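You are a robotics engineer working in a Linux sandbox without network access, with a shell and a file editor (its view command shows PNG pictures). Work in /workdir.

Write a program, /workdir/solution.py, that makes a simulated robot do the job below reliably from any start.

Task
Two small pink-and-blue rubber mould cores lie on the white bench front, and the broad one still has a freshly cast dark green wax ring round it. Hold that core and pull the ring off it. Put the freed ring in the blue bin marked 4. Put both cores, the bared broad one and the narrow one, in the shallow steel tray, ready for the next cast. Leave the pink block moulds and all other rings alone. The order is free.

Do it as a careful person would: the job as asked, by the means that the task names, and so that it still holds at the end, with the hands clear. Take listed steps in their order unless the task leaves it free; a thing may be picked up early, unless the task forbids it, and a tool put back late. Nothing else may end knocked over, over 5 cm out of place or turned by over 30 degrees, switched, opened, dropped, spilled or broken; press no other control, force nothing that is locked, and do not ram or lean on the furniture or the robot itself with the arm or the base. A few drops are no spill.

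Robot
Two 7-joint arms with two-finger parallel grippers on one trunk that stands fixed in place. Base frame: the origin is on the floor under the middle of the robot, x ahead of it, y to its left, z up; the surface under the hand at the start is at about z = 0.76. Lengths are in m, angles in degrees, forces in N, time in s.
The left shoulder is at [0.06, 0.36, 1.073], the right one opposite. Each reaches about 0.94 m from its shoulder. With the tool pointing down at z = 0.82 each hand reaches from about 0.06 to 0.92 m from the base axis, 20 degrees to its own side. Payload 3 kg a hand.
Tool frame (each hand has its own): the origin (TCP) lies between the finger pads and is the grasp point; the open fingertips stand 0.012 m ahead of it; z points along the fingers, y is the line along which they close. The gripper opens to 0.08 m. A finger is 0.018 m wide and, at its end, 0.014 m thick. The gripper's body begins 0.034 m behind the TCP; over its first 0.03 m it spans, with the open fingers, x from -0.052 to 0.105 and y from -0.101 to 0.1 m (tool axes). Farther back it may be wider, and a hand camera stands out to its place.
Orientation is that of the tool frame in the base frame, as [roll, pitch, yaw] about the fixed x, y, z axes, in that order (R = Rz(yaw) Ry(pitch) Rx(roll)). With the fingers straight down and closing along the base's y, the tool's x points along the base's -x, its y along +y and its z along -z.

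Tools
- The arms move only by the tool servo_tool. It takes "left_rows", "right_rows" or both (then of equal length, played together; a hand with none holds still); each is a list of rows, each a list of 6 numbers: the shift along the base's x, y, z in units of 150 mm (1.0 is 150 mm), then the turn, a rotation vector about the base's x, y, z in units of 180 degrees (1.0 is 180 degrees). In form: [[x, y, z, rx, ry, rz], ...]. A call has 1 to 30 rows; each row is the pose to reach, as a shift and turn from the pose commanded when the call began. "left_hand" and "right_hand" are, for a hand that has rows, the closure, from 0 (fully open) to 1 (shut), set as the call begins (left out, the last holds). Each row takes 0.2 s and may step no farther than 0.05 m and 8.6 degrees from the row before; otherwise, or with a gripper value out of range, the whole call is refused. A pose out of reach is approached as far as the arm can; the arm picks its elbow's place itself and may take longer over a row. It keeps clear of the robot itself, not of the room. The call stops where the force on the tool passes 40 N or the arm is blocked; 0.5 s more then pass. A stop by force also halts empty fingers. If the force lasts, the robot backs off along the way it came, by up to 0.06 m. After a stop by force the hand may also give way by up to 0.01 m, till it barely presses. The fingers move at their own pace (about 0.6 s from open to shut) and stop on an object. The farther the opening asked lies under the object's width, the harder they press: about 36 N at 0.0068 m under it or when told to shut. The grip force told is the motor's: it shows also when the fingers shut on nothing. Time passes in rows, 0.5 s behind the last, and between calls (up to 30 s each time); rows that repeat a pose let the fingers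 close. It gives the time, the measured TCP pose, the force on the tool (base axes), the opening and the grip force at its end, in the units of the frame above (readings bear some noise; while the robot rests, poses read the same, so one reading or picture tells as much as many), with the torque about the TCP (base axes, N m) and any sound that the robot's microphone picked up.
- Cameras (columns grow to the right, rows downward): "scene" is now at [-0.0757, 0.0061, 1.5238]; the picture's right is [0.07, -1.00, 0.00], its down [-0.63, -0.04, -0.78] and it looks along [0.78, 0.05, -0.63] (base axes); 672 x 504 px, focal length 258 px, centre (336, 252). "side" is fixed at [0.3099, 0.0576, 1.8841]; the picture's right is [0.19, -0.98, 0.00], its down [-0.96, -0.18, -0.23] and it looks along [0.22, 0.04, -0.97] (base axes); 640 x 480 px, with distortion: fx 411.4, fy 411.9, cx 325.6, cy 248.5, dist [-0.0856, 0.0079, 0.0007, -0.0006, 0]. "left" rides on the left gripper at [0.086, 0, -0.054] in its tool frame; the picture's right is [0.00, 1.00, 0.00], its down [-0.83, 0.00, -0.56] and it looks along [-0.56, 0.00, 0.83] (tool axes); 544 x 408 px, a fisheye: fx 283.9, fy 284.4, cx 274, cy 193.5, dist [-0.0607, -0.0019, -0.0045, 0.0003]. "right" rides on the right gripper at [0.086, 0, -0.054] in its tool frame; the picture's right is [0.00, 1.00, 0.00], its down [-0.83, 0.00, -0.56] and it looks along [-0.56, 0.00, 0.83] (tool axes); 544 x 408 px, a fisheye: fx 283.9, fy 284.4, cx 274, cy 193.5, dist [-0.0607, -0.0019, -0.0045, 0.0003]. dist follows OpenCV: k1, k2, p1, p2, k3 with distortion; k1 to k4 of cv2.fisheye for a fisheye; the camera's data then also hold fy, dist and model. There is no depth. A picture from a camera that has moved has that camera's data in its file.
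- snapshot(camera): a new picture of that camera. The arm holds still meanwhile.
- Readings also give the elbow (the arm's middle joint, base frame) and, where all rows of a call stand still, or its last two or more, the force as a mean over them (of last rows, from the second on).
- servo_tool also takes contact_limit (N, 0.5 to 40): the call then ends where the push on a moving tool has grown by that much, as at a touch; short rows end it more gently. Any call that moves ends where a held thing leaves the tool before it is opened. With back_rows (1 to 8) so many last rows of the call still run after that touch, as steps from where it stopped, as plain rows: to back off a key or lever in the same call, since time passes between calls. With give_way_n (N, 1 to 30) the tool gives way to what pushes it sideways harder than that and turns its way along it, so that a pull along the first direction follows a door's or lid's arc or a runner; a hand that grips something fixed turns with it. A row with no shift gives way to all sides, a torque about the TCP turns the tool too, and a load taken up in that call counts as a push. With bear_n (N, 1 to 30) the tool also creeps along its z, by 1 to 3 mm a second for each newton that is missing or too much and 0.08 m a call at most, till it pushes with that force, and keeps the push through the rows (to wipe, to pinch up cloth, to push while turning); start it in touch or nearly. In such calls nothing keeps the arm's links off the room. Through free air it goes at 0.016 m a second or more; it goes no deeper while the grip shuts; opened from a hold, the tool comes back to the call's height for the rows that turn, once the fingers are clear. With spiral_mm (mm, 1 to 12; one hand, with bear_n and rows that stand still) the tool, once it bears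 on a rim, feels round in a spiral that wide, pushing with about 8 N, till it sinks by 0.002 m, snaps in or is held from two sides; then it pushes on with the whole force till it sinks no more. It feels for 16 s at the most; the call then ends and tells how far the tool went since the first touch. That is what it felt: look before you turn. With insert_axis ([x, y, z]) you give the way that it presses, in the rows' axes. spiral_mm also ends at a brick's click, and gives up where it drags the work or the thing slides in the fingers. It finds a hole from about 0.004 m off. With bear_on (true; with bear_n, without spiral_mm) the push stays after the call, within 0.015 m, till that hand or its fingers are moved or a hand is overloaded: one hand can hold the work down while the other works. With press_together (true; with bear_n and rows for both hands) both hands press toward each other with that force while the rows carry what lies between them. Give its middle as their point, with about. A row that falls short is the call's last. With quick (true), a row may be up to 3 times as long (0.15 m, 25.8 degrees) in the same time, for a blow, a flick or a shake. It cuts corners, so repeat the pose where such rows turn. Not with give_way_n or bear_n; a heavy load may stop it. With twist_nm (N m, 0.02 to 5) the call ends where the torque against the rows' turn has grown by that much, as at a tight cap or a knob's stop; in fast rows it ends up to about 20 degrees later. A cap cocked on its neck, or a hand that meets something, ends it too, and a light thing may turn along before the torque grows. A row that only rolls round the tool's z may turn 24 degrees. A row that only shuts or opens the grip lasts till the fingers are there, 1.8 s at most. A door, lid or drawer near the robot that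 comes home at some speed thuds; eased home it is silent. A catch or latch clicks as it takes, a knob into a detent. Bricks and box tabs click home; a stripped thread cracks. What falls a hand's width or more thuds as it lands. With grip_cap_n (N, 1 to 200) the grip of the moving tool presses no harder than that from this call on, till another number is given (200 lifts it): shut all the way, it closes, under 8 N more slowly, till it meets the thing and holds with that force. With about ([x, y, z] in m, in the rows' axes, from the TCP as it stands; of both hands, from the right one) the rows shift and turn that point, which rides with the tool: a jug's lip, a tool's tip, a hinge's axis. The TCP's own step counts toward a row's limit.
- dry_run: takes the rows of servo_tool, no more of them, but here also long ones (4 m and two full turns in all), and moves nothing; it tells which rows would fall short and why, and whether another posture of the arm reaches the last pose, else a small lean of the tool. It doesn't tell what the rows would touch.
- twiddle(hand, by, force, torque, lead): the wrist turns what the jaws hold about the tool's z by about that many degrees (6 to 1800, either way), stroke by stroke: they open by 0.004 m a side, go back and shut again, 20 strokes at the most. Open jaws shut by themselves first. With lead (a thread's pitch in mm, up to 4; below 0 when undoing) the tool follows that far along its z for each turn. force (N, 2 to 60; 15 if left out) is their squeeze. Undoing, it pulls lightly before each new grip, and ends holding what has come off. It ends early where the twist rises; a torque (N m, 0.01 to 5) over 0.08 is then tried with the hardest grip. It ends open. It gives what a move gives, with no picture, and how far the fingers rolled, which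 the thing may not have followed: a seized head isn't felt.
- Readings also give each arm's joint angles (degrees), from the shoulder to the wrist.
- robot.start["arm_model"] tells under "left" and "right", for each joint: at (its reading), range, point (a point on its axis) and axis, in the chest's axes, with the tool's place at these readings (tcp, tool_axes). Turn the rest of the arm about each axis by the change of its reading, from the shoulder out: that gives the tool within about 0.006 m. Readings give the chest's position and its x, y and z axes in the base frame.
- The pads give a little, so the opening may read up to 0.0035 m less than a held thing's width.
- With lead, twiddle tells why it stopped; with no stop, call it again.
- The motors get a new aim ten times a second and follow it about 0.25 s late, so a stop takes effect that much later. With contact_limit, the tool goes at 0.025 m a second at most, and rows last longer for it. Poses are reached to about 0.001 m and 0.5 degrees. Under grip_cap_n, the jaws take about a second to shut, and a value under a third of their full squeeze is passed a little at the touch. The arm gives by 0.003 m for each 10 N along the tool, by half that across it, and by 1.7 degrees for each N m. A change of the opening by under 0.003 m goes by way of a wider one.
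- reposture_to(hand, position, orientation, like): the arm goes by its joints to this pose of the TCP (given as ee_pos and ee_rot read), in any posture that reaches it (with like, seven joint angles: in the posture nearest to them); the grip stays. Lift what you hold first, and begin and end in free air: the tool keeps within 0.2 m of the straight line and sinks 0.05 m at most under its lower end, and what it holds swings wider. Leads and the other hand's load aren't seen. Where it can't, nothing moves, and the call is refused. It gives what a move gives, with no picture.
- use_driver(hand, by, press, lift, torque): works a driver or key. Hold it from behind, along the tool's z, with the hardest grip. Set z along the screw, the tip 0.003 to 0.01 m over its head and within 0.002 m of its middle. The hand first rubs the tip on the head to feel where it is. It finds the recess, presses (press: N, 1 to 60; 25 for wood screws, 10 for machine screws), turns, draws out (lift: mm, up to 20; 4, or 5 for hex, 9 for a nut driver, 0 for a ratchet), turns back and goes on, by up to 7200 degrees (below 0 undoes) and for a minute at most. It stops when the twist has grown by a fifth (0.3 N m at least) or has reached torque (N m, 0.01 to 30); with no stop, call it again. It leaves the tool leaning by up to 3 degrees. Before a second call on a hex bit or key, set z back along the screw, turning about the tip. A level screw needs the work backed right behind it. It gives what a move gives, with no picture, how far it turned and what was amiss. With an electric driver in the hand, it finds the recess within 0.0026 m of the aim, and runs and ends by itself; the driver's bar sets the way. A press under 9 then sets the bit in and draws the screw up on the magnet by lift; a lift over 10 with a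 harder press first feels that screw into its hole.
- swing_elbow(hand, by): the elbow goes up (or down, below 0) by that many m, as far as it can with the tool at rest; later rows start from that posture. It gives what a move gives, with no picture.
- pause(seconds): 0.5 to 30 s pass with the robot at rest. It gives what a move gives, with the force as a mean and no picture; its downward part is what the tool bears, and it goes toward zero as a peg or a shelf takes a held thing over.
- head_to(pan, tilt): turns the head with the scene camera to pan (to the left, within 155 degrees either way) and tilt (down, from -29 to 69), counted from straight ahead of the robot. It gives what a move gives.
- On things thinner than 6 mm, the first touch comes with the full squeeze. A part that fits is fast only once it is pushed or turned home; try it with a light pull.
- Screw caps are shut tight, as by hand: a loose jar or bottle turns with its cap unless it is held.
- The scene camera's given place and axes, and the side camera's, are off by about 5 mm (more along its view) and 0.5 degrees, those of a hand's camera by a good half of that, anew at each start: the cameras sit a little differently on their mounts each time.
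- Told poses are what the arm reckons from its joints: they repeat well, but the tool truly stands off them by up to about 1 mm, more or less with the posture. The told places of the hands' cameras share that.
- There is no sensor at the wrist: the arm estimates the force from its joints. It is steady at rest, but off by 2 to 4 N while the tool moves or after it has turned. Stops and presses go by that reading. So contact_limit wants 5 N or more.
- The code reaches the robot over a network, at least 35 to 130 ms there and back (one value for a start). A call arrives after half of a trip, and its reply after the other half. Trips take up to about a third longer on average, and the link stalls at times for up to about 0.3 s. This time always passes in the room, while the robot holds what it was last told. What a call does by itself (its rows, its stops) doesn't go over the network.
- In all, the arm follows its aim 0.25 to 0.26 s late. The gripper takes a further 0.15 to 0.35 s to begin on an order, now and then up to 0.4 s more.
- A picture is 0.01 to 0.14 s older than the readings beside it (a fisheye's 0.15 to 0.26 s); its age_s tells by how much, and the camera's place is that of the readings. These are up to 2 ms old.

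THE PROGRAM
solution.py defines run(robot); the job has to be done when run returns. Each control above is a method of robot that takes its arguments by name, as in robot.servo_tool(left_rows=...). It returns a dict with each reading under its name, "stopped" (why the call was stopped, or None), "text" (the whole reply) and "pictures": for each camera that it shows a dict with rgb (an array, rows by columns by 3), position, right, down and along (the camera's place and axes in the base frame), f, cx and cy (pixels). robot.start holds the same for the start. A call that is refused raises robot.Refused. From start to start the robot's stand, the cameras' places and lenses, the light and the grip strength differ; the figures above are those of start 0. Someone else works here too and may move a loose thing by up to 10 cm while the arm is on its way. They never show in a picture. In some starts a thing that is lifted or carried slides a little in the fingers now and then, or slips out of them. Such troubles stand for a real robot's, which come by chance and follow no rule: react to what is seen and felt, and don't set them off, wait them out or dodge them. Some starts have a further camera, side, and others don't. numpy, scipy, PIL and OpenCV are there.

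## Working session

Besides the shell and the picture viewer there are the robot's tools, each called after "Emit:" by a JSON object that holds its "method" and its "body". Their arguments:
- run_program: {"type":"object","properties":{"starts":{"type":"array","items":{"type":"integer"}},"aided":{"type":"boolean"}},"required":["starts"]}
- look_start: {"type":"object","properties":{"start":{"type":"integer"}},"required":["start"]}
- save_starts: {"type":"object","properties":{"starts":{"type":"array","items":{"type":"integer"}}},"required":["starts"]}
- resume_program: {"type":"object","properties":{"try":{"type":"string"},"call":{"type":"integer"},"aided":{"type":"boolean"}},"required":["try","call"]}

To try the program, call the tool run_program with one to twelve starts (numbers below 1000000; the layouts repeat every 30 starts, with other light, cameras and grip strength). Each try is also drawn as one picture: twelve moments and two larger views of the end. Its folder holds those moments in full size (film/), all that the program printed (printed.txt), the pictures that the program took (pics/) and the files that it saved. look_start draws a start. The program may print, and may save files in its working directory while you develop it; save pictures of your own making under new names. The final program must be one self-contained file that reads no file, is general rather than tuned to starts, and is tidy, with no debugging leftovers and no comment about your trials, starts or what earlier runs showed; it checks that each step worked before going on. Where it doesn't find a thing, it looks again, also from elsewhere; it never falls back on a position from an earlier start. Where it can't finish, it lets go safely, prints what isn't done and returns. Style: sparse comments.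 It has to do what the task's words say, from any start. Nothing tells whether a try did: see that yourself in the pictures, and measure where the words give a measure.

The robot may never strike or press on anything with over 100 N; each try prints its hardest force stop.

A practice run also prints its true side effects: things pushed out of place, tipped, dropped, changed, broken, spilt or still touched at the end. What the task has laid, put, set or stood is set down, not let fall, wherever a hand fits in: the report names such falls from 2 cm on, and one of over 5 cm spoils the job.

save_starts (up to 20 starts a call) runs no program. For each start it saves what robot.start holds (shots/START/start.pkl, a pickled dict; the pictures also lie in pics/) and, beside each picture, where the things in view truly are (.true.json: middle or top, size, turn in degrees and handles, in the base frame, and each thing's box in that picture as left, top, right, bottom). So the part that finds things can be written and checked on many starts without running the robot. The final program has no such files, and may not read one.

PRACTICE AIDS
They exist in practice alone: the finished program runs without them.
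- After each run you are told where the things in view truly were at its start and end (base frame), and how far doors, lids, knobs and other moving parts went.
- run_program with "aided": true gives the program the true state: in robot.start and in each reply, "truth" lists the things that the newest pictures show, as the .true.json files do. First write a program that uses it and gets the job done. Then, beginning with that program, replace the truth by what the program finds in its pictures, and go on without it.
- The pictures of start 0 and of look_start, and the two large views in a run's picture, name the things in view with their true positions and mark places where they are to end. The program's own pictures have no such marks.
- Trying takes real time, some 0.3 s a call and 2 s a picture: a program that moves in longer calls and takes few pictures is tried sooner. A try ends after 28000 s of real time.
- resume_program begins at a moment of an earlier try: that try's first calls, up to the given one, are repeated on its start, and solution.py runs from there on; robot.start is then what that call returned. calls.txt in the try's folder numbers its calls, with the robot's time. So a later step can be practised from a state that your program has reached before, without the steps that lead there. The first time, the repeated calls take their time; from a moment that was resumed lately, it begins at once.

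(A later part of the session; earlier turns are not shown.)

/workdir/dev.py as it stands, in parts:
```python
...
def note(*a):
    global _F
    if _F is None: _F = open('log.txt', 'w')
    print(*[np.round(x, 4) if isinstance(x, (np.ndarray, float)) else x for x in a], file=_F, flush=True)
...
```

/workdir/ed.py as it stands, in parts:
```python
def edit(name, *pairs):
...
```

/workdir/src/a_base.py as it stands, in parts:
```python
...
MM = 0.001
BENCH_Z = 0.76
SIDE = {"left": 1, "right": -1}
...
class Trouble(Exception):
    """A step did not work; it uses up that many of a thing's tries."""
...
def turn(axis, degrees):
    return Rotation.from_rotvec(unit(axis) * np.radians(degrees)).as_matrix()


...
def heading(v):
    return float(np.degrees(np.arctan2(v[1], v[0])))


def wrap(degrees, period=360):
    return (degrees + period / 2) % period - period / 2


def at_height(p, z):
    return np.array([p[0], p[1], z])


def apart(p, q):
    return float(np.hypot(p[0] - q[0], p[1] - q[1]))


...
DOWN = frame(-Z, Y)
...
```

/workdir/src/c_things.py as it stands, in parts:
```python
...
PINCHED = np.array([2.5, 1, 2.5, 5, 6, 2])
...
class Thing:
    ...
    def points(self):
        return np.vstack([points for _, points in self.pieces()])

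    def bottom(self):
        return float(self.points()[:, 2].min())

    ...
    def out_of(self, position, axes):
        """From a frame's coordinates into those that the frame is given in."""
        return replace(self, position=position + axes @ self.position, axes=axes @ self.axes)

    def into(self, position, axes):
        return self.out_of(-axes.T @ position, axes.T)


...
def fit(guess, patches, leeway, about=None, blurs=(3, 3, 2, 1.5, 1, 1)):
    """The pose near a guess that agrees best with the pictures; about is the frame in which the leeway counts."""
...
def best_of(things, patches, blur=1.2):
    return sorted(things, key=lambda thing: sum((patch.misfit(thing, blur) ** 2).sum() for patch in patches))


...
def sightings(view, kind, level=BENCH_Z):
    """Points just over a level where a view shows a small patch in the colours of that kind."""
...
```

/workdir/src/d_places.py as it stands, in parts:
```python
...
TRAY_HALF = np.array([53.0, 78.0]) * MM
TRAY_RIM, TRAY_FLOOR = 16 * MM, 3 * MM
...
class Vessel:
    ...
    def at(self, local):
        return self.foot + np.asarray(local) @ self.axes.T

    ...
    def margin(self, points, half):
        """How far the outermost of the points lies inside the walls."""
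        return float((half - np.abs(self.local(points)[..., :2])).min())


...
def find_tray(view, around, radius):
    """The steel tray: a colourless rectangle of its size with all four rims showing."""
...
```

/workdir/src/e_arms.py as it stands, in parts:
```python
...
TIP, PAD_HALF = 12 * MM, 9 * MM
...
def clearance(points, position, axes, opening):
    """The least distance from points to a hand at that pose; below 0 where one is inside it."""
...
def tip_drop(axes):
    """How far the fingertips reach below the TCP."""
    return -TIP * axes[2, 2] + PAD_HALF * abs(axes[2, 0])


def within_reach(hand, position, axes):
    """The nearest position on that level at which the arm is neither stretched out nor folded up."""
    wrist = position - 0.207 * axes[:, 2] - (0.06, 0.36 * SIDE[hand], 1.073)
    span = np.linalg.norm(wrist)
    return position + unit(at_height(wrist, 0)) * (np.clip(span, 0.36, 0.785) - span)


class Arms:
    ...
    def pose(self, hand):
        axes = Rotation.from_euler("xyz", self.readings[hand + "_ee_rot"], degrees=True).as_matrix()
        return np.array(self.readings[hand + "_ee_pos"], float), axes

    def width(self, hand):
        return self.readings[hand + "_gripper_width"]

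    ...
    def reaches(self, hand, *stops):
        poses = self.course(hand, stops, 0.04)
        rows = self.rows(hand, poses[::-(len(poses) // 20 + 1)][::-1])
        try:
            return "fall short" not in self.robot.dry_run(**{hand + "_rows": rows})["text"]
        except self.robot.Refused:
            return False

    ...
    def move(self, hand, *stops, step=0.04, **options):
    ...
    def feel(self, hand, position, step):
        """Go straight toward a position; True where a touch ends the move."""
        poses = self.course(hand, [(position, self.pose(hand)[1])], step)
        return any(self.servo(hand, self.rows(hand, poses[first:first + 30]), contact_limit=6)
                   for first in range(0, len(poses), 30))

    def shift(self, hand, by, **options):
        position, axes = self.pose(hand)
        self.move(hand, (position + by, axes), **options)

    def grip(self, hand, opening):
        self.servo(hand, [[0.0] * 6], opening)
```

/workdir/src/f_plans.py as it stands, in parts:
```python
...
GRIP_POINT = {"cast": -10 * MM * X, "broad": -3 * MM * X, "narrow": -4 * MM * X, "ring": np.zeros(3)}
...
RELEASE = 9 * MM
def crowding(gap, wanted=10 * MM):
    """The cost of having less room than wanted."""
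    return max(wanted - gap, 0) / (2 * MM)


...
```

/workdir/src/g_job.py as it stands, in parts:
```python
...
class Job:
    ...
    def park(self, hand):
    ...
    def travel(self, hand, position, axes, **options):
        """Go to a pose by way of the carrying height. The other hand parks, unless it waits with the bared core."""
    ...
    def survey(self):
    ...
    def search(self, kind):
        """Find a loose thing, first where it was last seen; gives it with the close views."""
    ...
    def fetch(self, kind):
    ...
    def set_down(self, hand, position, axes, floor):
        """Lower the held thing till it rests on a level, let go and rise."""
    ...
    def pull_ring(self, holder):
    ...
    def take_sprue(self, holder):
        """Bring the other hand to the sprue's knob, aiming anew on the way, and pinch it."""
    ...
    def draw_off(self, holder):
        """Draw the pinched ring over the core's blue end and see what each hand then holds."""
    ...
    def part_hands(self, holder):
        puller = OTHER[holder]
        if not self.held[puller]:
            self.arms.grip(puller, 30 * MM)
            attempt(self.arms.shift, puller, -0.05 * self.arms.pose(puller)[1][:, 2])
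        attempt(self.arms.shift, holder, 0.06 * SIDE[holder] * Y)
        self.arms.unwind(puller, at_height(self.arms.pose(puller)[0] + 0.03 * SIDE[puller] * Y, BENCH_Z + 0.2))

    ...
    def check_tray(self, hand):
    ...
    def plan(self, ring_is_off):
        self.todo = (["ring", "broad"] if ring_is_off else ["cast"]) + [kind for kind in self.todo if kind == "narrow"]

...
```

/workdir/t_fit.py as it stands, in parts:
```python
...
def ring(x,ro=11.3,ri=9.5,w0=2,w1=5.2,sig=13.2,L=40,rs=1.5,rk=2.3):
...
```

```bash
cd /workdir && cat ed.py && python3 - <<'E'
from ed import edit
edit('g',('''            fits.append(fit(swung[4], patches, PINCHED, (position, axes)))
            if fits[-1].match < 0.8:
                fits.append(fit(best_of(swung, patches, 2.5)[0], patches, 3 * PINCHED, (position, axes)))
''','''            # One view tells little of the depth, so the known pose then counts for more.
            fits.append(fit(swung[4], patches, PINCHED / (4 if len(views) == 1 else 1), (position, axes)))
            if fits[-1].match < (0.72 if len(views) == 1 else 0.8):
                fits += [fit(start, patches, 2 * PINCHED, (position, axes))
                         for start in (swung[4], best_of(swung, patches, 2.5)[0])]
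'''))
edit('c',('int(5 * MM / scale) + 2','int(8 * MM / scale) + 2'))
edit('f',('(25, 35, 45, 55), (-28, -12, 12, 28)','(25, 35, 45, 55), (-28, 0, 28)'),
('''            cost = 5 * abs(ring.axes[2, 1]) + fall / 2
''','''            cost = 5 * abs(ring.axes[2, 1]) + 30 * max(0.3 - abs(ring.axes[2, 0]), 0) + fall / 2
'''))
E
cat fault.py f1.py build.sh
```

```text
def edit(name, *pairs):
    f=f'/workdir/{name}' if name.endswith('.py') else __import__('glob').glob(f'/workdir/src/{name}_*.py')[0]
    s=open(f).read()
    for p in pairs:
        if len(p)==2:
            assert s.count(p[0])==1,(s.count(p[0]),p[0])
            s=s.replace(*p)
        else:
            a=s.index(p[0]);b=s.index(p[1],a) if p[1] else len(s)
            s=s[:a]+p[2]+s[b:]
    open(f,'w').write(s)

# ---- fault injection (development only)
import os as _os
FAULTS = {}
def pick_fault():
    import re
    m = re.search(r'start(\d+)', _os.getcwd())
    if m: return FAULTS.get(int(m[1]), [])
    for k in sorted(FAULTS):
        try:
            _os.mkdir('/tmp/fault_%d' % k); return FAULTS[k]
        except FileExistsError: pass
    return []
FAULTS.update({100: [(48, 'right', 0.3, 0.008)], 101: [(49, 'right', 0.3, 0.008)], 102: [(56, 'right', 0, 0.02)], 103: [(69, 'left', 0.5, 0.008)],
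   104: [(74, 'left', 0.6, 0.008)], 105: [(90, 'right', 0.6, 0.01)]})
#!/bin/bash
cd /workdir
if [ "$1" = final ]; then cat src/*.py | grep -v '# dev$' > solution.py; else cat src/*.py $1 dev.py > solution.py; fi
python3 -c "import ast;ast.parse(open('solution.py').read())"; wc -l solution.py
```

```bash
cd /workdir && ls runs | wc -l; grep -h Setback runs/*/printed.txt | sort | uniq -c | sort -rn; grep -l "no longer" runs/*/printed.txt; ls runs | tr '\n' ' '; cat runs/013_start26/printed.txt; ./build.sh
```

```text
52
     14 Setback: the left arm fell short.
      3 Setback: the core with the ring slipped out of the right hand.
      2 Setback: the narrow core was not found.
      2 Setback: the fingers met something beside the narrow core.
      2 Setback: the core with the ring was not found.
      1 Setback: the wax ring slipped out of the left hand.
      1 Setback: the ring does not show in the bin.
      1 Setback: the broad core slipped out of the right hand.
      1 Setback: a core does not show in the tray.
003_start0 004_start0 005_start1 005_start2 005_start3 005_start4 005_start5 005_start6 005_start8 005_start9 006_start0 006_start2 007_start0 007_start2 008_start1 008_start2 008_start3 008_start4 009_start10 009_start11 009_start12 009_start13 009_start14 009_start5 009_start6 009_start7 009_start8 009_start9 010_start15 010_start16 010_start17 010_start18 010_start19 010_start20 010_start21 010_start22 011_start100 011_start101 012_start102 012_start103 012_start104 012_start105 013_start23 013_start24 013_start25 013_start26 013_start27 013_start28 013_start29 013_start481516 013_start734201 013_start90210 Setback: a core does not show in the tray.
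Done.
1367 solution.py
```

```bash
cd /workdir && cat > scr.py <<'E'

# ---- scrambling before the job (development only)
import os as _os, re as _re
SCRAMBLES = {}
_plain_run = run
def run(robot):
    job = Job(robot); A = job.arms
    todo = SCRAMBLES.get(int(_re.search(r'start(\d+)', _os.getcwd())[1]), [])
    if todo: job.survey()
    for kind, dx, dy, dyaw, *more in todo:
        try:
            if kind == 'tray':
                job.find_tray('left'); p = job.tray.at([0, 0.077, 0.018]); ax = job.tray.axes @ DOWN
                job.travel('left', p, ax, opening=0.025); A.grip('left', 0)
                R = turn(Z, dyaw); q = job.tray.foot + R @ (p - job.tray.foot) + (dx, dy, 0)
                A.move('left', (p + 0.002 * Z, ax), (q + 0.002 * Z, R @ ax), (q, R @ ax), step=0.01); A.grip('left', 0.02); A.shift('left', 0.06 * Z)
                continue
            job.fetch(kind); hand = job.active; p, ax = A.pose(hand)
            job.set_down(hand, p + (dx, dy, 0), turn(Z, dyaw) @ (turn(ax[:, 1], more[0]) if more else np.eye(3)) @ ax, BENCH_Z)
        except Trouble as t: note('scramble trouble', t)
    for h in SIDE: job.park(h)
    note('==== SCRAMBLED', robot.n)
    robot.start = A.readings
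    robot.faults = [(n + robot.n, *r) for n, *r in getattr(robot, 'later', [])] or robot.faults
    _plain_run(robot)
E
cat > s1.py <<'E'
SCRAMBLES.update({200: [('cast', 0, 0.075, 0), ('narrow', 0.075, 0, 80)],
 201: [('cast', -0.075, 0, 90), ('narrow', 0, 0.078, 0)],
 202: [('cast', -0.02, -0.03, -90), ('cast', 0.0, -0.04, -90), ('tray', 0, 0.1, 0)],
 203: [('narrow', -0.09, -0.02, -60), ('cast', 0.10, -0.03, -60)],
 204: [('narrow', -0.055, 0.045, 10), ('tray', -0.03, 0.07, 25)],
 205: [('cast', -0.01, -0.10, -20), ('narrow', 0.05, 0.08, 45)]})
E
./build.sh "scr.py s1.py"
```

```text
1398 solution.py
```

Emit:
{"method": "run_program", "body": {"starts": [200,201,202,203,204,205], "aided": true}}

```text
start 200: the program crashed; ended at 121 s after 84 calls; force stops 0; side effects: none; picture: runs/014_start200/film.png
truly, at the start (base frame, m): broad mould core middle [0.498, -0.042, 0.769], turned 22.0 degrees; freshly cast wax ring middle [0.502, -0.026, 0.772], turned 22.0 degrees; parts bin marked four top [0.88, -0.059, 0.864], turned -100.0 degrees; steel ring tray top [0.49, 0.17, 0.763], turned -90.0 degrees; narrow mould core middle [0.562, -0.124, 0.766], turned -79.0 degrees; emergency stop middle [0.705, -0.487, 1.057], slid to 0.0 (shut 0.0, open 0.007); heat key middle [0.747, -0.441, 0.989], slid to -0.0 (shut 0.0, open 0.002); fan key middle [0.766, -0.419, 0.989], slid to -0.0 (shut 0.0, open 0.002); back key middle [0.786, -0.397, 0.989], slid to -0.0 (shut 0.0, open 0.002); power switch middle [0.695, -0.478, 0.964], turned to 90.0 degrees (shut 0.0, open 90.0); zero key middle [0.742, -0.437, 0.963], slid to -0.0 (shut 0.0, open 0.002); stop key middle [0.806, -0.375, 0.989], slid to -0.0 (shut 0.0, open 0.002); time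 minus key middle [0.762, -0.415, 0.963], slid to -0.0 (shut 0.0, open 0.002); time plus key middle [0.782, -0.393, 0.963], slid to -0.0 (shut 0.0, open 0.002); start key middle [0.826, -0.353, 0.989], slid to -0.0 (shut 0.0, open 0.002); temp minus key middle [0.802, -0.371, 0.963], slid to -0.0 (shut 0.0, open 0.002)
truly, at the end (base frame, m): broad mould core middle [0.498, 0.033, 0.769], turned 9.0 degrees; freshly cast wax ring middle [0.502, 0.049, 0.771], turned 9.0 degrees; parts bin marked four top [0.88, -0.059, 0.864], turned -100.0 degrees; steel ring tray top [0.49, 0.17, 0.763], turned -90.0 degrees; narrow mould core middle [0.633, -0.122, 0.766], turned 1.0 degrees; sample case lid middle [0.474, 0.605, 0.789], turned to -0.0 degrees (shut 0.0, open 105.0); emergency stop middle [0.705, -0.487, 1.057], slid to 0.0 (shut 0.0, open 0.007); sample case middle [0.475, 0.605, 0.773], turned -90.0 degrees; power switch middle [0.695, -0.478, 0.964], turned to 90.0 degrees (shut 0.0, open 90.0); work card middle [0.545, 0.436, 0.76], its own corners [[0.534, 0.526, 0.76], [0.464, 0.395, 0.761], [0.557, 0.346, 0.76], [0.627, 0.476, 0.76]], 100% lying open; wax ring middle [0.619, 0.525, 0.776], turned -87.0 degrees; ring mould middle [0.608, 0.525, 0.77], turned -87.0 degrees; heat key middle [0.747, -0.441, 0.989], slid to -0.0 (shut 0.0, open 0.002); zero key middle [0.742, -0.437, 0.963], slid to -0.0 (shut 0.0, open 0.002); mould top middle [0.595, 0.583, 0.769], turned -79.0 degrees; talc pouch middle [0.524, -0.246, 0.778]
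truly, parts that move: emergency stop slides from 0 (shut) to 7 (open) mm: 0 at the start, 0 to 0 on the way, 0 at the end; heat key slides from 0 (shut) to 2 (open) mm: -0 at the start, -0 to -0 on the way, -0 at the end; fan key slides from 0 (shut) to 2 (open) mm: -0 at the start, -0 to -0 on the way, -0 at the end; back key slides from 0 (shut) to 2 (open) mm: -0 at the start, -0 to -0 on the way, -0 at the end; power switch turns from 0 (shut) to 90 (open) degrees: 90 at the start, 90 to 90 on the way, 90 at the end; zero key slides from 0 (shut) to 2 (open) mm: -0 at the start, -0 to -0 on the way, -0 at the end; stop key slides from 0 (shut) to 2 (open) mm: -0 at the start, -0 to -0 on the way, -0 at the end; time minus key slides from 0 (shut) to 2 (open) mm: -0 at the start, -0 to -0 on the way, -0 at the end
Traceback (most recent call last):
  File "solution.py", line 1396, in run
    try: _run(Logger(robot))
         ~~~~^^^^^^^^^^^^^^^
  File "solution.py", line 1327, in run
    robot.faults = [(n + robot.n, *r) for n, *r in getattr(robot, 'later', [])] or robot.faults
                                                   ~~~~~~~^^^^^^^^^^^^^^^^^^^^
TypeError: 'function' object is not iterable

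start 201: the program crashed; ended at 107 s after 80 calls; force stops 0; side effects: core is still touched; picture: runs/014_start201/film.png
truly, at the start (base frame, m): broad mould core middle [0.448, 0.008, 0.769], turned 22.0 degrees; freshly cast wax ring middle [0.452, 0.024, 0.772], turned 22.0 degrees; parts bin marked four top [0.83, -0.008, 0.864], turned -100.0 degrees; steel ring tray top [0.44, 0.22, 0.763], turned -90.0 degrees; narrow mould core middle [0.512, -0.074, 0.766], turned -79.0 degrees; emergency stop middle [0.655, -0.437, 1.057], slid to 0.0 (shut 0.0, open 0.007); fan key middle [0.717, -0.368, 0.989], slid to -0.0 (shut 0.0, open 0.002); heat key middle [0.697, -0.39, 0.989], slid to -0.0 (shut 0.0, open 0.002); back key middle [0.736, -0.347, 0.989], slid to -0.0 (shut 0.0, open 0.002); stop key middle [0.756, -0.325, 0.989], slid to -0.0 (shut 0.0, open 0.002); start key middle [0.776, -0.303, 0.989], slid to -0.0 (shut 0.0, open 0.002); time minus key middle [0.712, -0.365, 0.963], slid to -0.0 (shut 0.0, open 0.002); zero key middle [0.693, -0.387, 0.963], slid to -0.0 (shut 0.0, open 0.002); time plus key middle [0.732, -0.343, 0.963], slid to -0.0 (shut 0.0, open 0.002); temp minus key middle [0.752, -0.321, 0.963], slid to -0.0 (shut 0.0, open 0.002); power switch middle [0.645, -0.428, 0.964], turned to 90.0 degrees (shut 0.0, open 90.0)
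truly, at the end (base frame, m): broad mould core middle [0.362, 0.013, 0.769], turned 99.0 degrees; freshly cast wax ring middle [0.346, 0.018, 0.771], turned 99.0 degrees; parts bin marked four top [0.83, -0.008, 0.864], turned -100.0 degrees; steel ring tray top [0.44, 0.22, 0.763], turned -90.0 degrees; narrow mould core middle [0.334, -0.48, 1.093], turned -90.0 degrees; emergency stop middle [0.655, -0.437, 1.057], slid to 0.0 (shut 0.0, open 0.007); power switch middle [0.645, -0.428, 0.964], turned to 90.0 degrees (shut 0.0, open 90.0); sample case lid middle [0.424, 0.655, 0.789], turned to -0.0 degrees (shut 0.0, open 105.0); work card middle [0.495, 0.486, 0.76], its own corners [[0.484, 0.576, 0.76], [0.414, 0.445, 0.761], [0.507, 0.396, 0.76], [0.576, 0.527, 0.76]], 100% lying open; sample case middle [0.425, 0.655, 0.773], turned -90.0 degrees; heat key middle [0.697, -0.39, 0.989], slid to -0.0 (shut 0.0, open 0.002); zero key middle [0.693, -0.387, 0.963], slid to -0.0 (shut 0.0, open 0.002); wax ring middle [0.569, 0.576, 0.776], turned -87.0 degrees; ring mould middle [0.557, 0.575, 0.77], turned -87.0 degrees; fan key middle [0.717, -0.368, 0.989], slid to -0.0 (shut 0.0, open 0.002); time minus key middle [0.712, -0.365, 0.963], slid to -0.0 (shut 0.0, open 0.002)
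truly, parts that move: emergency stop slides from 0 (shut) to 7 (open) mm: 0 at the start, 0 to 0 on the way, 0 at the end; fan key slides from 0 (shut) to 2 (open) mm: -0 at the start, -0 to -0 on the way, -0 at the end; heat key slides from 0 (shut) to 2 (open) mm: -0 at the start, -0 to -0 on the way, -0 at the end; back key slides from 0 (shut) to 2 (open) mm: -0 at the start, -0 to -0 on the way, -0 at the end; stop key slides from 0 (shut) to 2 (open) mm: -0 at the start, -0 to -0 on the way, -0 at the end; start key slides from 0 (shut) to 2 (open) mm: -0 at the start, -0 to -0 on the way, -0 at the end; time minus key slides from 0 (shut) to 2 (open) mm: -0 at the start, -0 to -0 on the way, -0 at the end; zero key slides from 0 (shut) to 2 (open) mm: -0 at the start, -0 to -0 on the way, -0 at the end
Traceback (most recent call last):
  File "solution.py", line 1396, in run
    try: _run(Logger(robot))
         ~~~~^^^^^^^^^^^^^^^
  File "solution.py", line 1327, in run
    robot.faults = [(n + robot.n, *r) for n, *r in getattr(robot, 'later', [])] or robot.faults
                                                   ~~~~~~~^^^^^^^^^^^^^^^^^^^^
TypeError: 'function' object is not iterable

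start 202: the program crashed; ended at 126 s after 88 calls; force stops 0; side effects: ring tray was pushed out of place; core is still touched; picture: runs/014_start202/film.png
truly, at the start (base frame, m): broad mould core middle [0.448, -0.042, 0.769], turned 22.0 degrees; freshly cast wax ring middle [0.452, -0.026, 0.772], turned 22.0 degrees; parts bin marked four top [0.83, -0.058, 0.864], turned -100.0 degrees; steel ring tray top [0.44, 0.17, 0.763], turned -90.0 degrees; narrow mould core middle [0.512, -0.124, 0.766], turned -79.0 degrees; emergency stop middle [0.655, -0.487, 1.057], slid to 0.0 (shut 0.0, open 0.007); heat key middle [0.697, -0.44, 0.989], slid to -0.0 (shut 0.0, open 0.002); fan key middle [0.717, -0.418, 0.989], slid to -0.0 (shut 0.0, open 0.002); back key middle [0.736, -0.397, 0.989], slid to -0.0 (shut 0.0, open 0.002); stop key middle [0.756, -0.375, 0.989], slid to -0.0 (shut 0.0, open 0.002); power switch middle [0.645, -0.478, 0.964], turned to 90.0 degrees (shut 0.0, open 90.0); zero key middle [0.693, -0.437, 0.963], slid to -0.0 (shut 0.0, open 0.002); time minus key middle [0.712, -0.415, 0.963], slid to -0.0 (shut 0.0, open 0.002); start key middle [0.776, -0.353, 0.989], slid to -0.0 (shut 0.0, open 0.002); time plus key middle [0.732, -0.393, 0.963], slid to -0.0 (shut 0.0, open 0.002); temp minus key middle [0.752, -0.371, 0.963], slid to -0.0 (shut 0.0, open 0.002)
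truly, at the end (base frame, m): broad mould core middle [0.339, -0.479, 1.096], turned -32.0 degrees; freshly cast wax ring middle [0.35, -0.466, 1.097], turned -32.0 degrees; parts bin marked four top [0.83, -0.058, 0.864], turned -100.0 degrees; steel ring tray top [0.44, 0.27, 0.763], turned -90.0 degrees; narrow mould core middle [0.512, -0.124, 0.766], turned -79.0 degrees; emergency stop middle [0.655, -0.487, 1.057], slid to 0.0 (shut 0.0, open 0.007); power switch middle [0.645, -0.478, 0.964], turned to 90.0 degrees (shut 0.0, open 90.0); sample case lid middle [0.424, 0.605, 0.789], turned to -0.0 degrees (shut 0.0, open 105.0); sample case middle [0.425, 0.605, 0.773], turned -90.0 degrees; work card middle [0.495, 0.436, 0.76], its own corners [[0.484, 0.526, 0.76], [0.414, 0.395, 0.761], [0.507, 0.346, 0.76], [0.576, 0.477, 0.76]], 100% lying open; heat key middle [0.697, -0.44, 0.989], slid to -0.0 (shut 0.0, open 0.002); zero key middle [0.693, -0.437, 0.963], slid to -0.0 (shut 0.0, open 0.002); wax ring middle [0.569, 0.526, 0.776], turned -87.0 degrees; ring mould middle [0.557, 0.525, 0.77], turned -87.0 degrees; fan key middle [0.717, -0.418, 0.989], slid to -0.0 (shut 0.0, open 0.002); mould top middle [0.545, 0.583, 0.769], turned -79.0 degrees
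truly, parts that move: emergency stop slides from 0 (shut) to 7 (open) mm: 0 at the start, 0 to 0 on the way, 0 at the end; heat key slides from 0 (shut) to 2 (open) mm: -0 at the start, -0 to -0 on the way, -0 at the end; fan key slides from 0 (shut) to 2 (open) mm: -0 at the start, -0 to -0 on the way, -0 at the end; back key slides from 0 (shut) to 2 (open) mm: -0 at the start, -0 to -0 on the way, -0 at the end; stop key slides from 0 (shut) to 2 (open) mm: -0 at the start, -0 to -0 on the way, -0 at the end; power switch turns from 0 (shut) to 90 (open) degrees: 90 at the start, 90 to 90 on the way, 90 at the end; zero key slides from 0 (shut) to 2 (open) mm: -0 at the start, -0 to -0 on the way, -0 at the end; time minus key slides from 0 (shut) to 2 (open) mm: -0 at the start, -0 to -0 on the way, -0 at the end
Traceback (most recent call last):
  File "solution.py", line 1396, in run
    try: _run(Logger(robot))
         ~~~~^^^^^^^^^^^^^^^
  File "solution.py", line 1327, in run
    robot.faults = [(n + robot.n, *r) for n, *r in getattr(robot, 'later', [])] or robot.faults
                                                   ~~~~~~~^^^^^^^^^^^^^^^^^^^^
TypeError: 'function' object is not iterable

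start 203: the program crashed; ended at 120 s after 89 calls; force stops 0; side effects: none; picture: runs/014_start203/film.png
truly, at the start (base frame, m): broad mould core middle [0.498, -0.042, 0.769], turned 22.0 degrees; freshly cast wax ring middle [0.502, -0.026, 0.772], turned 22.0 degrees; parts bin marked four top [0.88, -0.058, 0.864], turned -100.0 degrees; steel ring tray top [0.49, 0.17, 0.763], turned -90.0 degrees; narrow mould core middle [0.562, -0.124, 0.766], turned -79.0 degrees; emergency stop middle [0.705, -0.487, 1.057], slid to 0.0 (shut 0.0, open 0.007); heat key middle [0.747, -0.44, 0.989], slid to -0.0 (shut 0.0, open 0.002); power switch middle [0.695, -0.478, 0.964], turned to 90.0 degrees (shut 0.0, open 90.0); fan key middle [0.767, -0.418, 0.989], slid to -0.0 (shut 0.0, open 0.002); back key middle [0.786, -0.397, 0.989], slid to -0.0 (shut 0.0, open 0.002); zero key middle [0.743, -0.437, 0.963], slid to -0.0 (shut 0.0, open 0.002); time minus key middle [0.762, -0.415, 0.963], slid to -0.0 (shut 0.0, open 0.002); stop key middle [0.806, -0.375, 0.989], slid to -0.0 (shut 0.0, open 0.002); time plus key middle [0.782, -0.393, 0.963], slid to -0.0 (shut 0.0, open 0.002); start key middle [0.826, -0.353, 0.989], slid to -0.0 (shut 0.0, open 0.002); temp minus key middle [0.802, -0.371, 0.963], slid to -0.0 (shut 0.0, open 0.002)
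truly, at the end (base frame, m): broad mould core middle [0.597, -0.082, 0.769], turned -51.0 degrees; freshly cast wax ring middle [0.613, -0.078, 0.771], turned -51.0 degrees; parts bin marked four top [0.88, -0.058, 0.864], turned -100.0 degrees; steel ring tray top [0.49, 0.17, 0.763], turned -90.0 degrees; narrow mould core middle [0.471, -0.15, 0.766], turned -139.0 degrees; sample case lid middle [0.474, 0.605, 0.789], turned to -0.0 degrees (shut 0.0, open 105.0); emergency stop middle [0.705, -0.487, 1.057], slid to 0.0 (shut 0.0, open 0.007); sample case middle [0.475, 0.605, 0.773], turned -90.0 degrees; power switch middle [0.695, -0.478, 0.964], turned to 90.0 degrees (shut 0.0, open 90.0); work card middle [0.545, 0.436, 0.76], its own corners [[0.534, 0.526, 0.76], [0.464, 0.395, 0.761], [0.557, 0.346, 0.76], [0.626, 0.477, 0.76]], 100% lying open; wax ring middle [0.619, 0.526, 0.776], turned -87.0 degrees; ring mould middle [0.607, 0.525, 0.77], turned -87.0 degrees; heat key middle [0.747, -0.44, 0.989], slid to -0.0 (shut 0.0, open 0.002); zero key middle [0.743, -0.437, 0.963], slid to -0.0 (shut 0.0, open 0.002); mould top middle [0.595, 0.583, 0.769], turned -79.0 degrees; talc pouch middle [0.524, -0.246, 0.778]
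truly, parts that move: emergency stop slides from 0 (shut) to 7 (open) mm: 0 at the start, 0 to 0 on the way, 0 at the end; heat key slides from 0 (shut) to 2 (open) mm: -0 at the start, -0 to -0 on the way, -0 at the end; power switch turns from 0 (shut) to 90 (open) degrees: 90 at the start, 90 to 90 on the way, 90 at the end; fan key slides from 0 (shut) to 2 (open) mm: -0 at the start, -0 to -0 on the way, -0 at the end; back key slides from 0 (shut) to 2 (open) mm: -0 at the start, -0 to -0 on the way, -0 at the end; zero key slides from 0 (shut) to 2 (open) mm: -0 at the start, -0 to -0 on the way, -0 at the end; time minus key slides from 0 (shut) to 2 (open) mm: -0 at the start, -0 to -0 on the way, -0 at the end; stop key slides from 0 (shut) to 2 (open) mm: -0 at the start, -0 to -0 on the way, -0 at the end
Traceback (most recent call last):
  File "solution.py", line 1396, in run
    try: _run(Logger(robot))
         ~~~~^^^^^^^^^^^^^^^
  File "solution.py", line 1327, in run
    robot.faults = [(n + robot.n, *r) for n, *r in getattr(robot, 'later', [])] or robot.faults
                                                   ~~~~~~~^^^^^^^^^^^^^^^^^^^^
TypeError: 'function' object is not iterable

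start 204: the program crashed; ended at 94 s after 67 calls; force stops 0; side effects: ring tray was pushed out of place; picture: runs/014_start204/film.png
truly, at the start (base frame, m): broad mould core middle [0.448, 0.008, 0.769], turned 22.0 degrees; freshly cast wax ring middle [0.452, 0.024, 0.772], turned 22.0 degrees; parts bin marked four top [0.83, -0.008, 0.864], turned -100.0 degrees; steel ring tray top [0.44, 0.22, 0.763], turned -90.0 degrees; narrow mould core middle [0.512, -0.074, 0.766], turned -79.0 degrees; emergency stop middle [0.655, -0.437, 1.057], slid to 0.0 (shut 0.0, open 0.007); back key middle [0.736, -0.347, 0.989], slid to -0.0 (shut 0.0, open 0.002); fan key middle [0.717, -0.368, 0.989], slid to -0.0 (shut 0.0, open 0.002); stop key middle [0.756, -0.325, 0.989], slid to -0.0 (shut 0.0, open 0.002); heat key middle [0.697, -0.39, 0.989], slid to -0.0 (shut 0.0, open 0.002); start key middle [0.776, -0.303, 0.989], slid to -0.0 (shut 0.0, open 0.002); time plus key middle [0.732, -0.343, 0.963], slid to -0.0 (shut 0.0, open 0.002); time minus key middle [0.712, -0.365, 0.963], slid to -0.0 (shut 0.0, open 0.002); temp minus key middle [0.752, -0.321, 0.963], slid to -0.0 (shut 0.0, open 0.002); zero key middle [0.693, -0.387, 0.963], slid to -0.0 (shut 0.0, open 0.002); temp plus key middle [0.771, -0.299, 0.963], slid to -0.0 (shut 0.0, open 0.002)
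truly, at the end (base frame, m): broad mould core middle [0.448, 0.008, 0.769], turned 22.0 degrees; freshly cast wax ring middle [0.452, 0.024, 0.772], turned 22.0 degrees; parts bin marked four top [0.83, -0.008, 0.864], turned -100.0 degrees; steel ring tray top [0.41, 0.287, 0.763], turned -66.0 degrees; narrow mould core middle [0.457, -0.027, 0.766], turned -69.0 degrees; emergency stop middle [0.655, -0.437, 1.057], slid to 0.0 (shut 0.0, open 0.007); power switch middle [0.645, -0.428, 0.964], turned to 90.0 degrees (shut 0.0, open 90.0); sample case lid middle [0.424, 0.655, 0.789], turned to -0.0 degrees (shut 0.0, open 105.0); work card middle [0.495, 0.486, 0.76], its own corners [[0.484, 0.576, 0.76], [0.414, 0.445, 0.761], [0.507, 0.396, 0.76], [0.576, 0.527, 0.76]], 100% lying open; sample case middle [0.425, 0.655, 0.773], turned -90.0 degrees; heat key middle [0.697, -0.39, 0.989], slid to -0.0 (shut 0.0, open 0.002); steel ring tray middle [0.41, 0.287, 0.768], turned -66.0 degrees; zero key middle [0.693, -0.387, 0.963], slid to -0.0 (shut 0.0, open 0.002); wax ring middle [0.569, 0.576, 0.776], turned -87.0 degrees; ring mould middle [0.557, 0.575, 0.77], turned -87.0 degrees; fan key middle [0.717, -0.368, 0.989], slid to -0.0 (shut 0.0, open 0.002)
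truly, parts that move: emergency stop slides from 0 (shut) to 7 (open) mm: 0 at the start, 0 to 0 on the way, 0 at the end; back key slides from 0 (shut) to 2 (open) mm: -0 at the start, -0 to -0 on the way, -0 at the end; fan key slides from 0 (shut) to 2 (open) mm: -0 at the start, -0 to -0 on the way, -0 at the end; stop key slides from 0 (shut) to 2 (open) mm: -0 at the start, -0 to -0 on the way, -0 at the end; heat key slides from 0 (shut) to 2 (open) mm: -0 at the start, -0 to -0 on the way, -0 at the end; start key slides from 0 (shut) to 2 (open) mm: -0 at the start, -0 to -0 on the way, -0 at the end; time plus key slides from 0 (shut) to 2 (open) mm: -0 at the start, -0 to -0 on the way, -0 at the end; time minus key slides from 0 (shut) to 2 (open) mm: -0 at the start, -0 to -0 on the way, -0 at the end
Traceback (most recent call last):
  File "solution.py", line 1396, in run
    try: _run(Logger(robot))
         ~~~~^^^^^^^^^^^^^^^
  File "solution.py", line 1327, in run
    robot.faults = [(n + robot.n, *r) for n, *r in getattr(robot, 'later', [])] or robot.faults
                                                   ~~~~~~~^^^^^^^^^^^^^^^^^^^^
TypeError: 'function' object is not iterable

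start 205: the program crashed; ended at 105 s after 80 calls; force stops 0; side effects: core is still touched; picture: runs/014_start205/film.png
truly, at the start (base frame, m): broad mould core middle [0.448, -0.042, 0.769], turned 22.0 degrees; freshly cast wax ring middle [0.452, -0.026, 0.772], turned 22.0 degrees; parts bin marked four top [0.83, -0.059, 0.864], turned -100.0 degrees; steel ring tray top [0.44, 0.17, 0.763], turned -90.0 degrees; narrow mould core middle [0.512, -0.124, 0.766], turned -79.0 degrees; emergency stop middle [0.655, -0.487, 1.057], slid to 0.0 (shut 0.0, open 0.007); wax ring middle [0.823, 0.228, 0.896], turned -16.0 degrees; wax ring middle [0.828, 0.222, 0.89], turned -160.0 degrees; wax ring middle [0.796, 0.265, 0.885], turned -114.0 degrees; wax ring middle [0.816, 0.204, 0.874], turned -95.0 degrees; back key middle [0.736, -0.397, 0.989], slid to -0.0 (shut 0.0, open 0.002); wax ring middle [0.822, 0.246, 0.896], turned 173.0 degrees; fan key middle [0.716, -0.419, 0.989], slid to -0.0 (shut 0.0, open 0.002); wax ring middle [0.815, 0.235, 0.881], turned -137.0 degrees; stop key middle [0.756, -0.375, 0.989], slid to -0.0 (shut 0.0, open 0.002); wax ring middle [0.817, 0.224, 0.883], turned 163.0 degrees
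truly, at the end (base frame, m): broad mould core middle [0.439, -0.145, 0.769], turned -11.0 degrees; freshly cast wax ring middle [0.449, -0.132, 0.771], turned -11.0 degrees; parts bin marked four top [0.83, -0.059, 0.864], turned -100.0 degrees; steel ring tray top [0.44, 0.17, 0.763], turned -90.0 degrees; narrow mould core middle [0.333, -0.481, 1.094], turned -90.0 degrees; emergency stop middle [0.655, -0.487, 1.057], slid to 0.0 (shut 0.0, open 0.007); power switch middle [0.645, -0.478, 0.964], turned to 90.0 degrees (shut 0.0, open 90.0); sample case lid middle [0.424, 0.605, 0.789], turned to -0.0 degrees (shut 0.0, open 105.0); sample case middle [0.425, 0.605, 0.773], turned -90.0 degrees; work card middle [0.495, 0.436, 0.76], its own corners [[0.484, 0.526, 0.76], [0.414, 0.395, 0.761], [0.507, 0.346, 0.76], [0.577, 0.476, 0.76]], 100% lying open; heat key middle [0.697, -0.441, 0.989], slid to -0.0 (shut 0.0, open 0.002); zero key middle [0.692, -0.437, 0.963], slid to -0.0 (shut 0.0, open 0.002); wax ring middle [0.569, 0.525, 0.776], turned -87.0 degrees; ring mould middle [0.558, 0.525, 0.77], turned -87.0 degrees; fan key middle [0.716, -0.419, 0.989], slid to -0.0 (shut 0.0, open 0.002); mould top middle [0.545, 0.583, 0.769], turned -79.0 degrees
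truly, parts that move: emergency stop slides from 0 (shut) to 7 (open) mm: 0 at the start, 0 to 0 on the way, 0 at the end; back key slides from 0 (shut) to 2 (open) mm: -0 at the start, -0 to -0 on the way, -0 at the end; fan key slides from 0 (shut) to 2 (open) mm: -0 at the start, -0 to -0 on the way, -0 at the end; stop key slides from 0 (shut) to 2 (open) mm: -0 at the start, -0 to -0 on the way, -0 at the end; power switch turns from 0 (shut) to 90 (open) degrees: 90 at the start, 90 to 90 on the way, 90 at the end; shallow bench drawer slides from 0 (shut) to 155 (open) mm: 0 at the start, 0 to 0 on the way, 0 at the end; heat key slides from 0 (shut) to 2 (open) mm: -0 at the start, -0 to -0 on the way, -0 at the end; sample case lid turns from 0 (shut) to 105 (open) degrees: -0 at the start, -0 to -0 on the way, -0 at the end
Traceback (most recent call last):
  File "solution.py", line 1396, in run
    try: _run(Logger(robot))
         ~~~~^^^^^^^^^^^^^^^
  File "solution.py", line 1327, in run
    robot.faults = [(n + robot.n, *r) for n, *r in getattr(robot, 'later', [])] or robot.faults
                                                   ~~~~~~~^^^^^^^^^^^^^^^^^^^^
TypeError: 'function' object is not iterable
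```

```bash
cd /workdir && sed -i '/robot.faults = /d' scr.py && for s in 201 202 205; do grep -B7 "scramble trouble" runs/014_start$s/log.txt | cut -c1-220; echo; done
```

```text
held right narrow m=0.97 [ 0.5121 -0.0743  0.796 ] ypr=[11. -2.  1.] bot=0.7899 | in hand narrow m=0.97 [-0.005  -0.      0.0069] ypr=[ 180.    2. -180.] bot=0.0010 [0.97]
  #76 servo r 8 t 98.7 [0.5069, 0.003, 0.8196] [180, 0, -169] F [-1.6, -2.9, 3.8] w 0.08 0.0138 q [18, 30, 21, 121, -20, 32, 41] 
      T narrow mould core [0.512, 0.004, 0.813] -79.0 0 [0.807, 0.819]
  #78 snap right
held right narrow m=0.97 [0.5119 0.0038 0.8128] ypr=[11. -2.  0.] bot=0.8068 | in hand narrow m=0.97 [-0.0052 -0.      0.0067] ypr=[ 180.    2. -180.] bot=0.0008 [0.97]
  #79 servo r 9 t 102.3 [0.5077, 0.003, 0.7837] [180, 0, -169] F [0.5, 0.8, -1.3] w 0.08 0.0138 q [20, 34, 18, 120, -22, 29, 43] stopped in row 9 (right hand): TOUCH
      T narrow mould core [0.513, 0.004, 0.777] -79.0 0 [0.771, 0.783]
scramble trouble the narrow core met something on the way down

      T broad mould core [0.421, -0.087, 0.799] -88.0 75 [0.789, 0.81]
      T freshly cast wax ring [0.437, -0.092, 0.801] -88.0 75 [0.786, 0.816]
  #75 snap right
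held right cast m=0.88 [ 0.4216 -0.0876  0.7992] ypr=[-68. -17.   0.] bot=0.7894 | in hand cast m=0.88 [-0.0097 -0.      0.0038] ypr=[ 179.   17. -180.] bot=-0.0103 [0.88]
  #76 servo r 18 t 103.3 [0.4183, -0.1082, 0.885] [-180, 0, 45] F [-1.8, -2.3, 1.4] w 0.08 0.0174 q [125, 98, -94, 142, 92, 99, 119] 
      T broad mould core [0.412, -0.114, 0.881] -154.0 76 [0.871, 0.892]
      T freshly cast wax ring [0.414, -0.131, 0.883] -154.0 76 [0.868, 0.897]
scramble trouble the right arm fell short

held right narrow m=0.97 [ 0.5128 -0.1241  0.7966] ypr=[11. -2.  1.] bot=0.7905 | in hand narrow m=0.97 [-0.0042  0.      0.0071] ypr=[ 180.    2. -179.] bot=0.0012 [0.97]
  #76 servo r 12 t 97.0 [0.5583, -0.0448, 0.8198] [-180, 0, -124] F [-1.0, 0.9, 0.9] w 0.08 0.0141 q [5, 33, 27, 117, -26, 35, -6] 
      T narrow mould core [0.56, -0.043, 0.813] -34.0 0 [0.807, 0.819]
  #78 snap right
held right narrow m=0.98 [ 0.5607 -0.0415  0.8127] ypr=[56. -2.  1.] bot=0.8068 | in hand narrow m=0.98 [-0.0042 -0.0001  0.007 ] ypr=[ 180.    2. -179.] bot=0.0012 [0.98]
  #79 servo r 9 t 100.8 [0.559, -0.0442, 0.7843] [-180, 0, -124] F [-0.3, 0.4, 0.4] w 0.08 0.0141 q [7, 38, 24, 116, -28, 32, -4] stopped in row 9 (right hand): TOUCH
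      T narrow mould core [0.561, -0.043, 0.778] -34.0 0 [0.772, 0.783]
scramble trouble the narrow core met something on the way down
```

```bash
cd /workdir && python3 - <<'E'
from ed import edit
edit('f',('def grasps(','def sprue_grasp','''def fit_to_pull(hand, held):
    """Whether a hand has the core across its sides, with the sprue toward the other hand."""
    return abs(held.axes[0, 0]) > 0.75 and SIDE[hand] * held.axes[1, 1] < -0.9


def grasps(thing, floor, obstacles, ready):
    """Ways to take a lying thing, as (hand, position, axes, opening), the best first."""
    if thing.kind == "ring":
        length, pinches = thing.axes[:, 1], [(askew, thing.position, 40 * MM) for askew in (0, -35, 35)]
    else:
        length, pinches = thing.axes[:, 0], [(0, thing.at(WAIST[thing.kind]), 33 * MM), (90, thing.position, 46 * MM)]
    plans = []
    for hand, (askew, point, opening), about, lean in itertools.product(SIDE, pinches, (0, 180), (0, -15, 15, 30)):
        yaw = wrap(heading(length) + askew + about)
        axes = turn(Z, yaw) @ turn(Y, lean) @ DOWN
        height = floor + tip_drop(axes) + MM
        position = point + axes[:, 2] * (height - point[2]) / axes[2, 2]
        cost = abs(lean) / 12 + abs(askew) / 30 + (abs(yaw + 20 * SIDE[hand]) / 100) ** 2 + (hand != ready)
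        cost += 4 * (thing.kind == "cast" and not fit_to_pull(hand, thing.into(position, axes)))
        cost += crowding(clearance(obstacles, position, axes, opening)) ** 2 / 2
        cost += 50 * apart(position, within_reach(hand, position, axes))
        plans.append((cost, hand, position, axes, opening))
    plans.sort(key=lambda plan: plan[0])
    note('grasps', [(round(p[0], 1), p[1], p[4]) for p in plans[:4]], clearance(obstacles, *plans[0][2:]))  # dev
    return [plan[1:] for plan in plans]


'''),
('''GRIP_POINT = {"cast": -10 * MM * X, "broad": -3 * MM * X, "narrow": -4 * MM * X, "ring": np.zeros(3)}''','''WAIST = {"cast": -10 * MM * X, "broad": -3 * MM * X, "narrow": -4 * MM * X}'''),
('def tray_places','def bin_places','''def tray_places(tray, held, width, taken, obstacles):
    """Poses over the tray's floor for a hand that holds a core, the best first."""
    plans = []
    for x, y, yaw in itertools.product(range(-20, 21, 10), range(-36, 37, 12), (0, -45, 45, -90, 90)):
        axes = tray.axes @ turn(Z, yaw) @ DOWN
        position = tray.at([x * MM, y * MM, TRAY_FLOOR + TIP])
        core = held.out_of(position, axes)
        cost = abs(x + 5) / 20 + abs(abs(y) - 26) / 12 + abs(yaw) / 45 + y / 200
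        cost += 4 * (1 - abs(core.axes[1, 1])) * (core.kind == "cast")
        cost += crowding(clearance(obstacles, position, axes, width + RELEASE + 4 * MM))
        cost += crowding(tray.margin(core.points(), TRAY_HALF), 15 * MM)
        for other in taken:
            cost += crowding(min(apart(other, p) for p in core.points()), 36 * MM)
            cost += crowding(clearance(other[None], position, axes, width + RELEASE), 22 * MM)
        plans.append((cost, position, axes))
    return [plan[1:] for plan in sorted(plans, key=lambda plan: plan[0])]


'''))
edit('g',('return level if abs(thing.bottom() - level) < 6 * MM else thing.bottom()','return level if abs(thing.bottom() - level) < 4 * MM else thing.bottom()'),
('''        if self.arms.feel(hand, position, 2.5 * MM):
            if self.arms.pose(hand)[0][2] > position[2] + 4 * MM:''','''        # A ring is so flat that the fingertips have to feel for what it lies on.
        if self.arms.feel(hand, position - 6 * MM * Z * (kind == "ring"), 2.5 * MM):
            if self.arms.pose(hand)[0][2] > position[2] + 5 * MM:'''),
('position=held.position - held.at(GRIP_POINT[kind])[1] * Y)','position=held.position * (1, 0, 1))'),
('    def pull_ring(','    def take_sprue','''    def pull_ring(self, holder):
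        if fit_to_pull(holder, self.held[holder]):
            self.present(holder)
            try:
                if self.take_sprue(holder):
                    self.draw_off(holder)
            finally:
                self.part_hands(holder)
        if "cast" in self.todo:
            for hand in filter(self.held.get, SIDE):
                self.lay_in_tray(hand)
            raise Trouble("the ring is not off yet; the core needs a new grip")

    def present(self, holder):
        """Hold the core level over the bench, its sprue slanting up toward the other hand."""
        side, (position, axes) = SIDE[holder], self.arms.pose(holder)
        meeting = np.clip(position + (0.02, 0.04 * side, 1), (0.4, -0.14, 0), (0.5, 0.14, BENCH_Z + 0.15))
        length = DOWN @ self.held[holder].axes[:, 0]
        pitch = np.degrees(np.arcsin(length[2])) * np.sign(length[0])
        self.travel(holder, at_height(position, meeting[2]), axes)
        self.travel(holder, meeting, turn(X, -57 * side) @ turn(Y, np.clip(pitch, -12, 12)) @ DOWN)

'''),
('if cast.match < 0.65 or abs(self.held[holder].axes[0, 0]) < 0.75 or abs(self.held[holder].axes[1, 1]) < 0.9:','if cast.match < 0.65 or not fit_to_pull(holder, self.held[holder]):'),
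('    def tray_core(','    def check_tray','''    def lay_in_tray(self, hand):
        view = self.find_tray(hand)
        taken = [p for p in sightings(view, "broad") if self.tray.margin(p, TRAY_HALF) > 0]
        obstacles = self.obstacles([view], self.tray.foot)
        for position, axes in tray_places(self.tray, self.held[hand], self.arms.width(hand), taken, obstacles)[:12]:
            if self.arms.reaches(hand, (position, axes)):
                return self.set_down(hand, position, axes, BENCH_Z + TRAY_FLOOR)
        raise Trouble("the tray is out of reach")

    def tray_core(self, hand):
        kind = self.held[hand].kind
        self.lay_in_tray(hand)
        self.todo.remove(kind)
        self.check_tray(hand)

'''))
E
grep -n GRIP_POINT src/*; cat > s1.py <<'E'
SCRAMBLES.update({200: [('cast', 0, 0.075, 0), ('narrow', 0.075, 0, 80)],
 201: [('cast', -0.075, 0, 90), ('narrow', 0, 0.03, -11), ('push', 'narrow', 0.05, 0)],
 202: [('cast', -0.02, -0.03, -90), ('cast', 0.0, -0.04, -45), ('tray', 0, 0.1, 0)],
 203: [('narrow', -0.09, -0.02, -60), ('cast', 0.06, -0.08, -10), ('push', 'cast', 0.045, 0)],
 204: [('narrow', -0.055, 0.045, 10), ('tray', -0.03, 0.07, 25)],
 205: [('cast', -0.01, -0.10, -20), ('narrow', 0.07, 0.07, 0)]})
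E
python3 - <<'E'
from ed import edit
edit('scr.py',("            job.fetch(kind);","""            if kind == 'push':
                t, _ = job.search(dx); ax = turn(Z, 90) @ DOWN; p = at_height(t.position, 0.774) - 0.03 * Y
                job.travel('right', p, ax, opening=0.004); A.shift('right', (dy + 0.012) * Y, step=0.006); A.shift('right', -0.01 * Y); A.shift('right', 0.08 * Z)
                continue
            job.fetch(kind);"""))
E
./build.sh "scr.py s1.py"
```

```text
1415 solution.py
```

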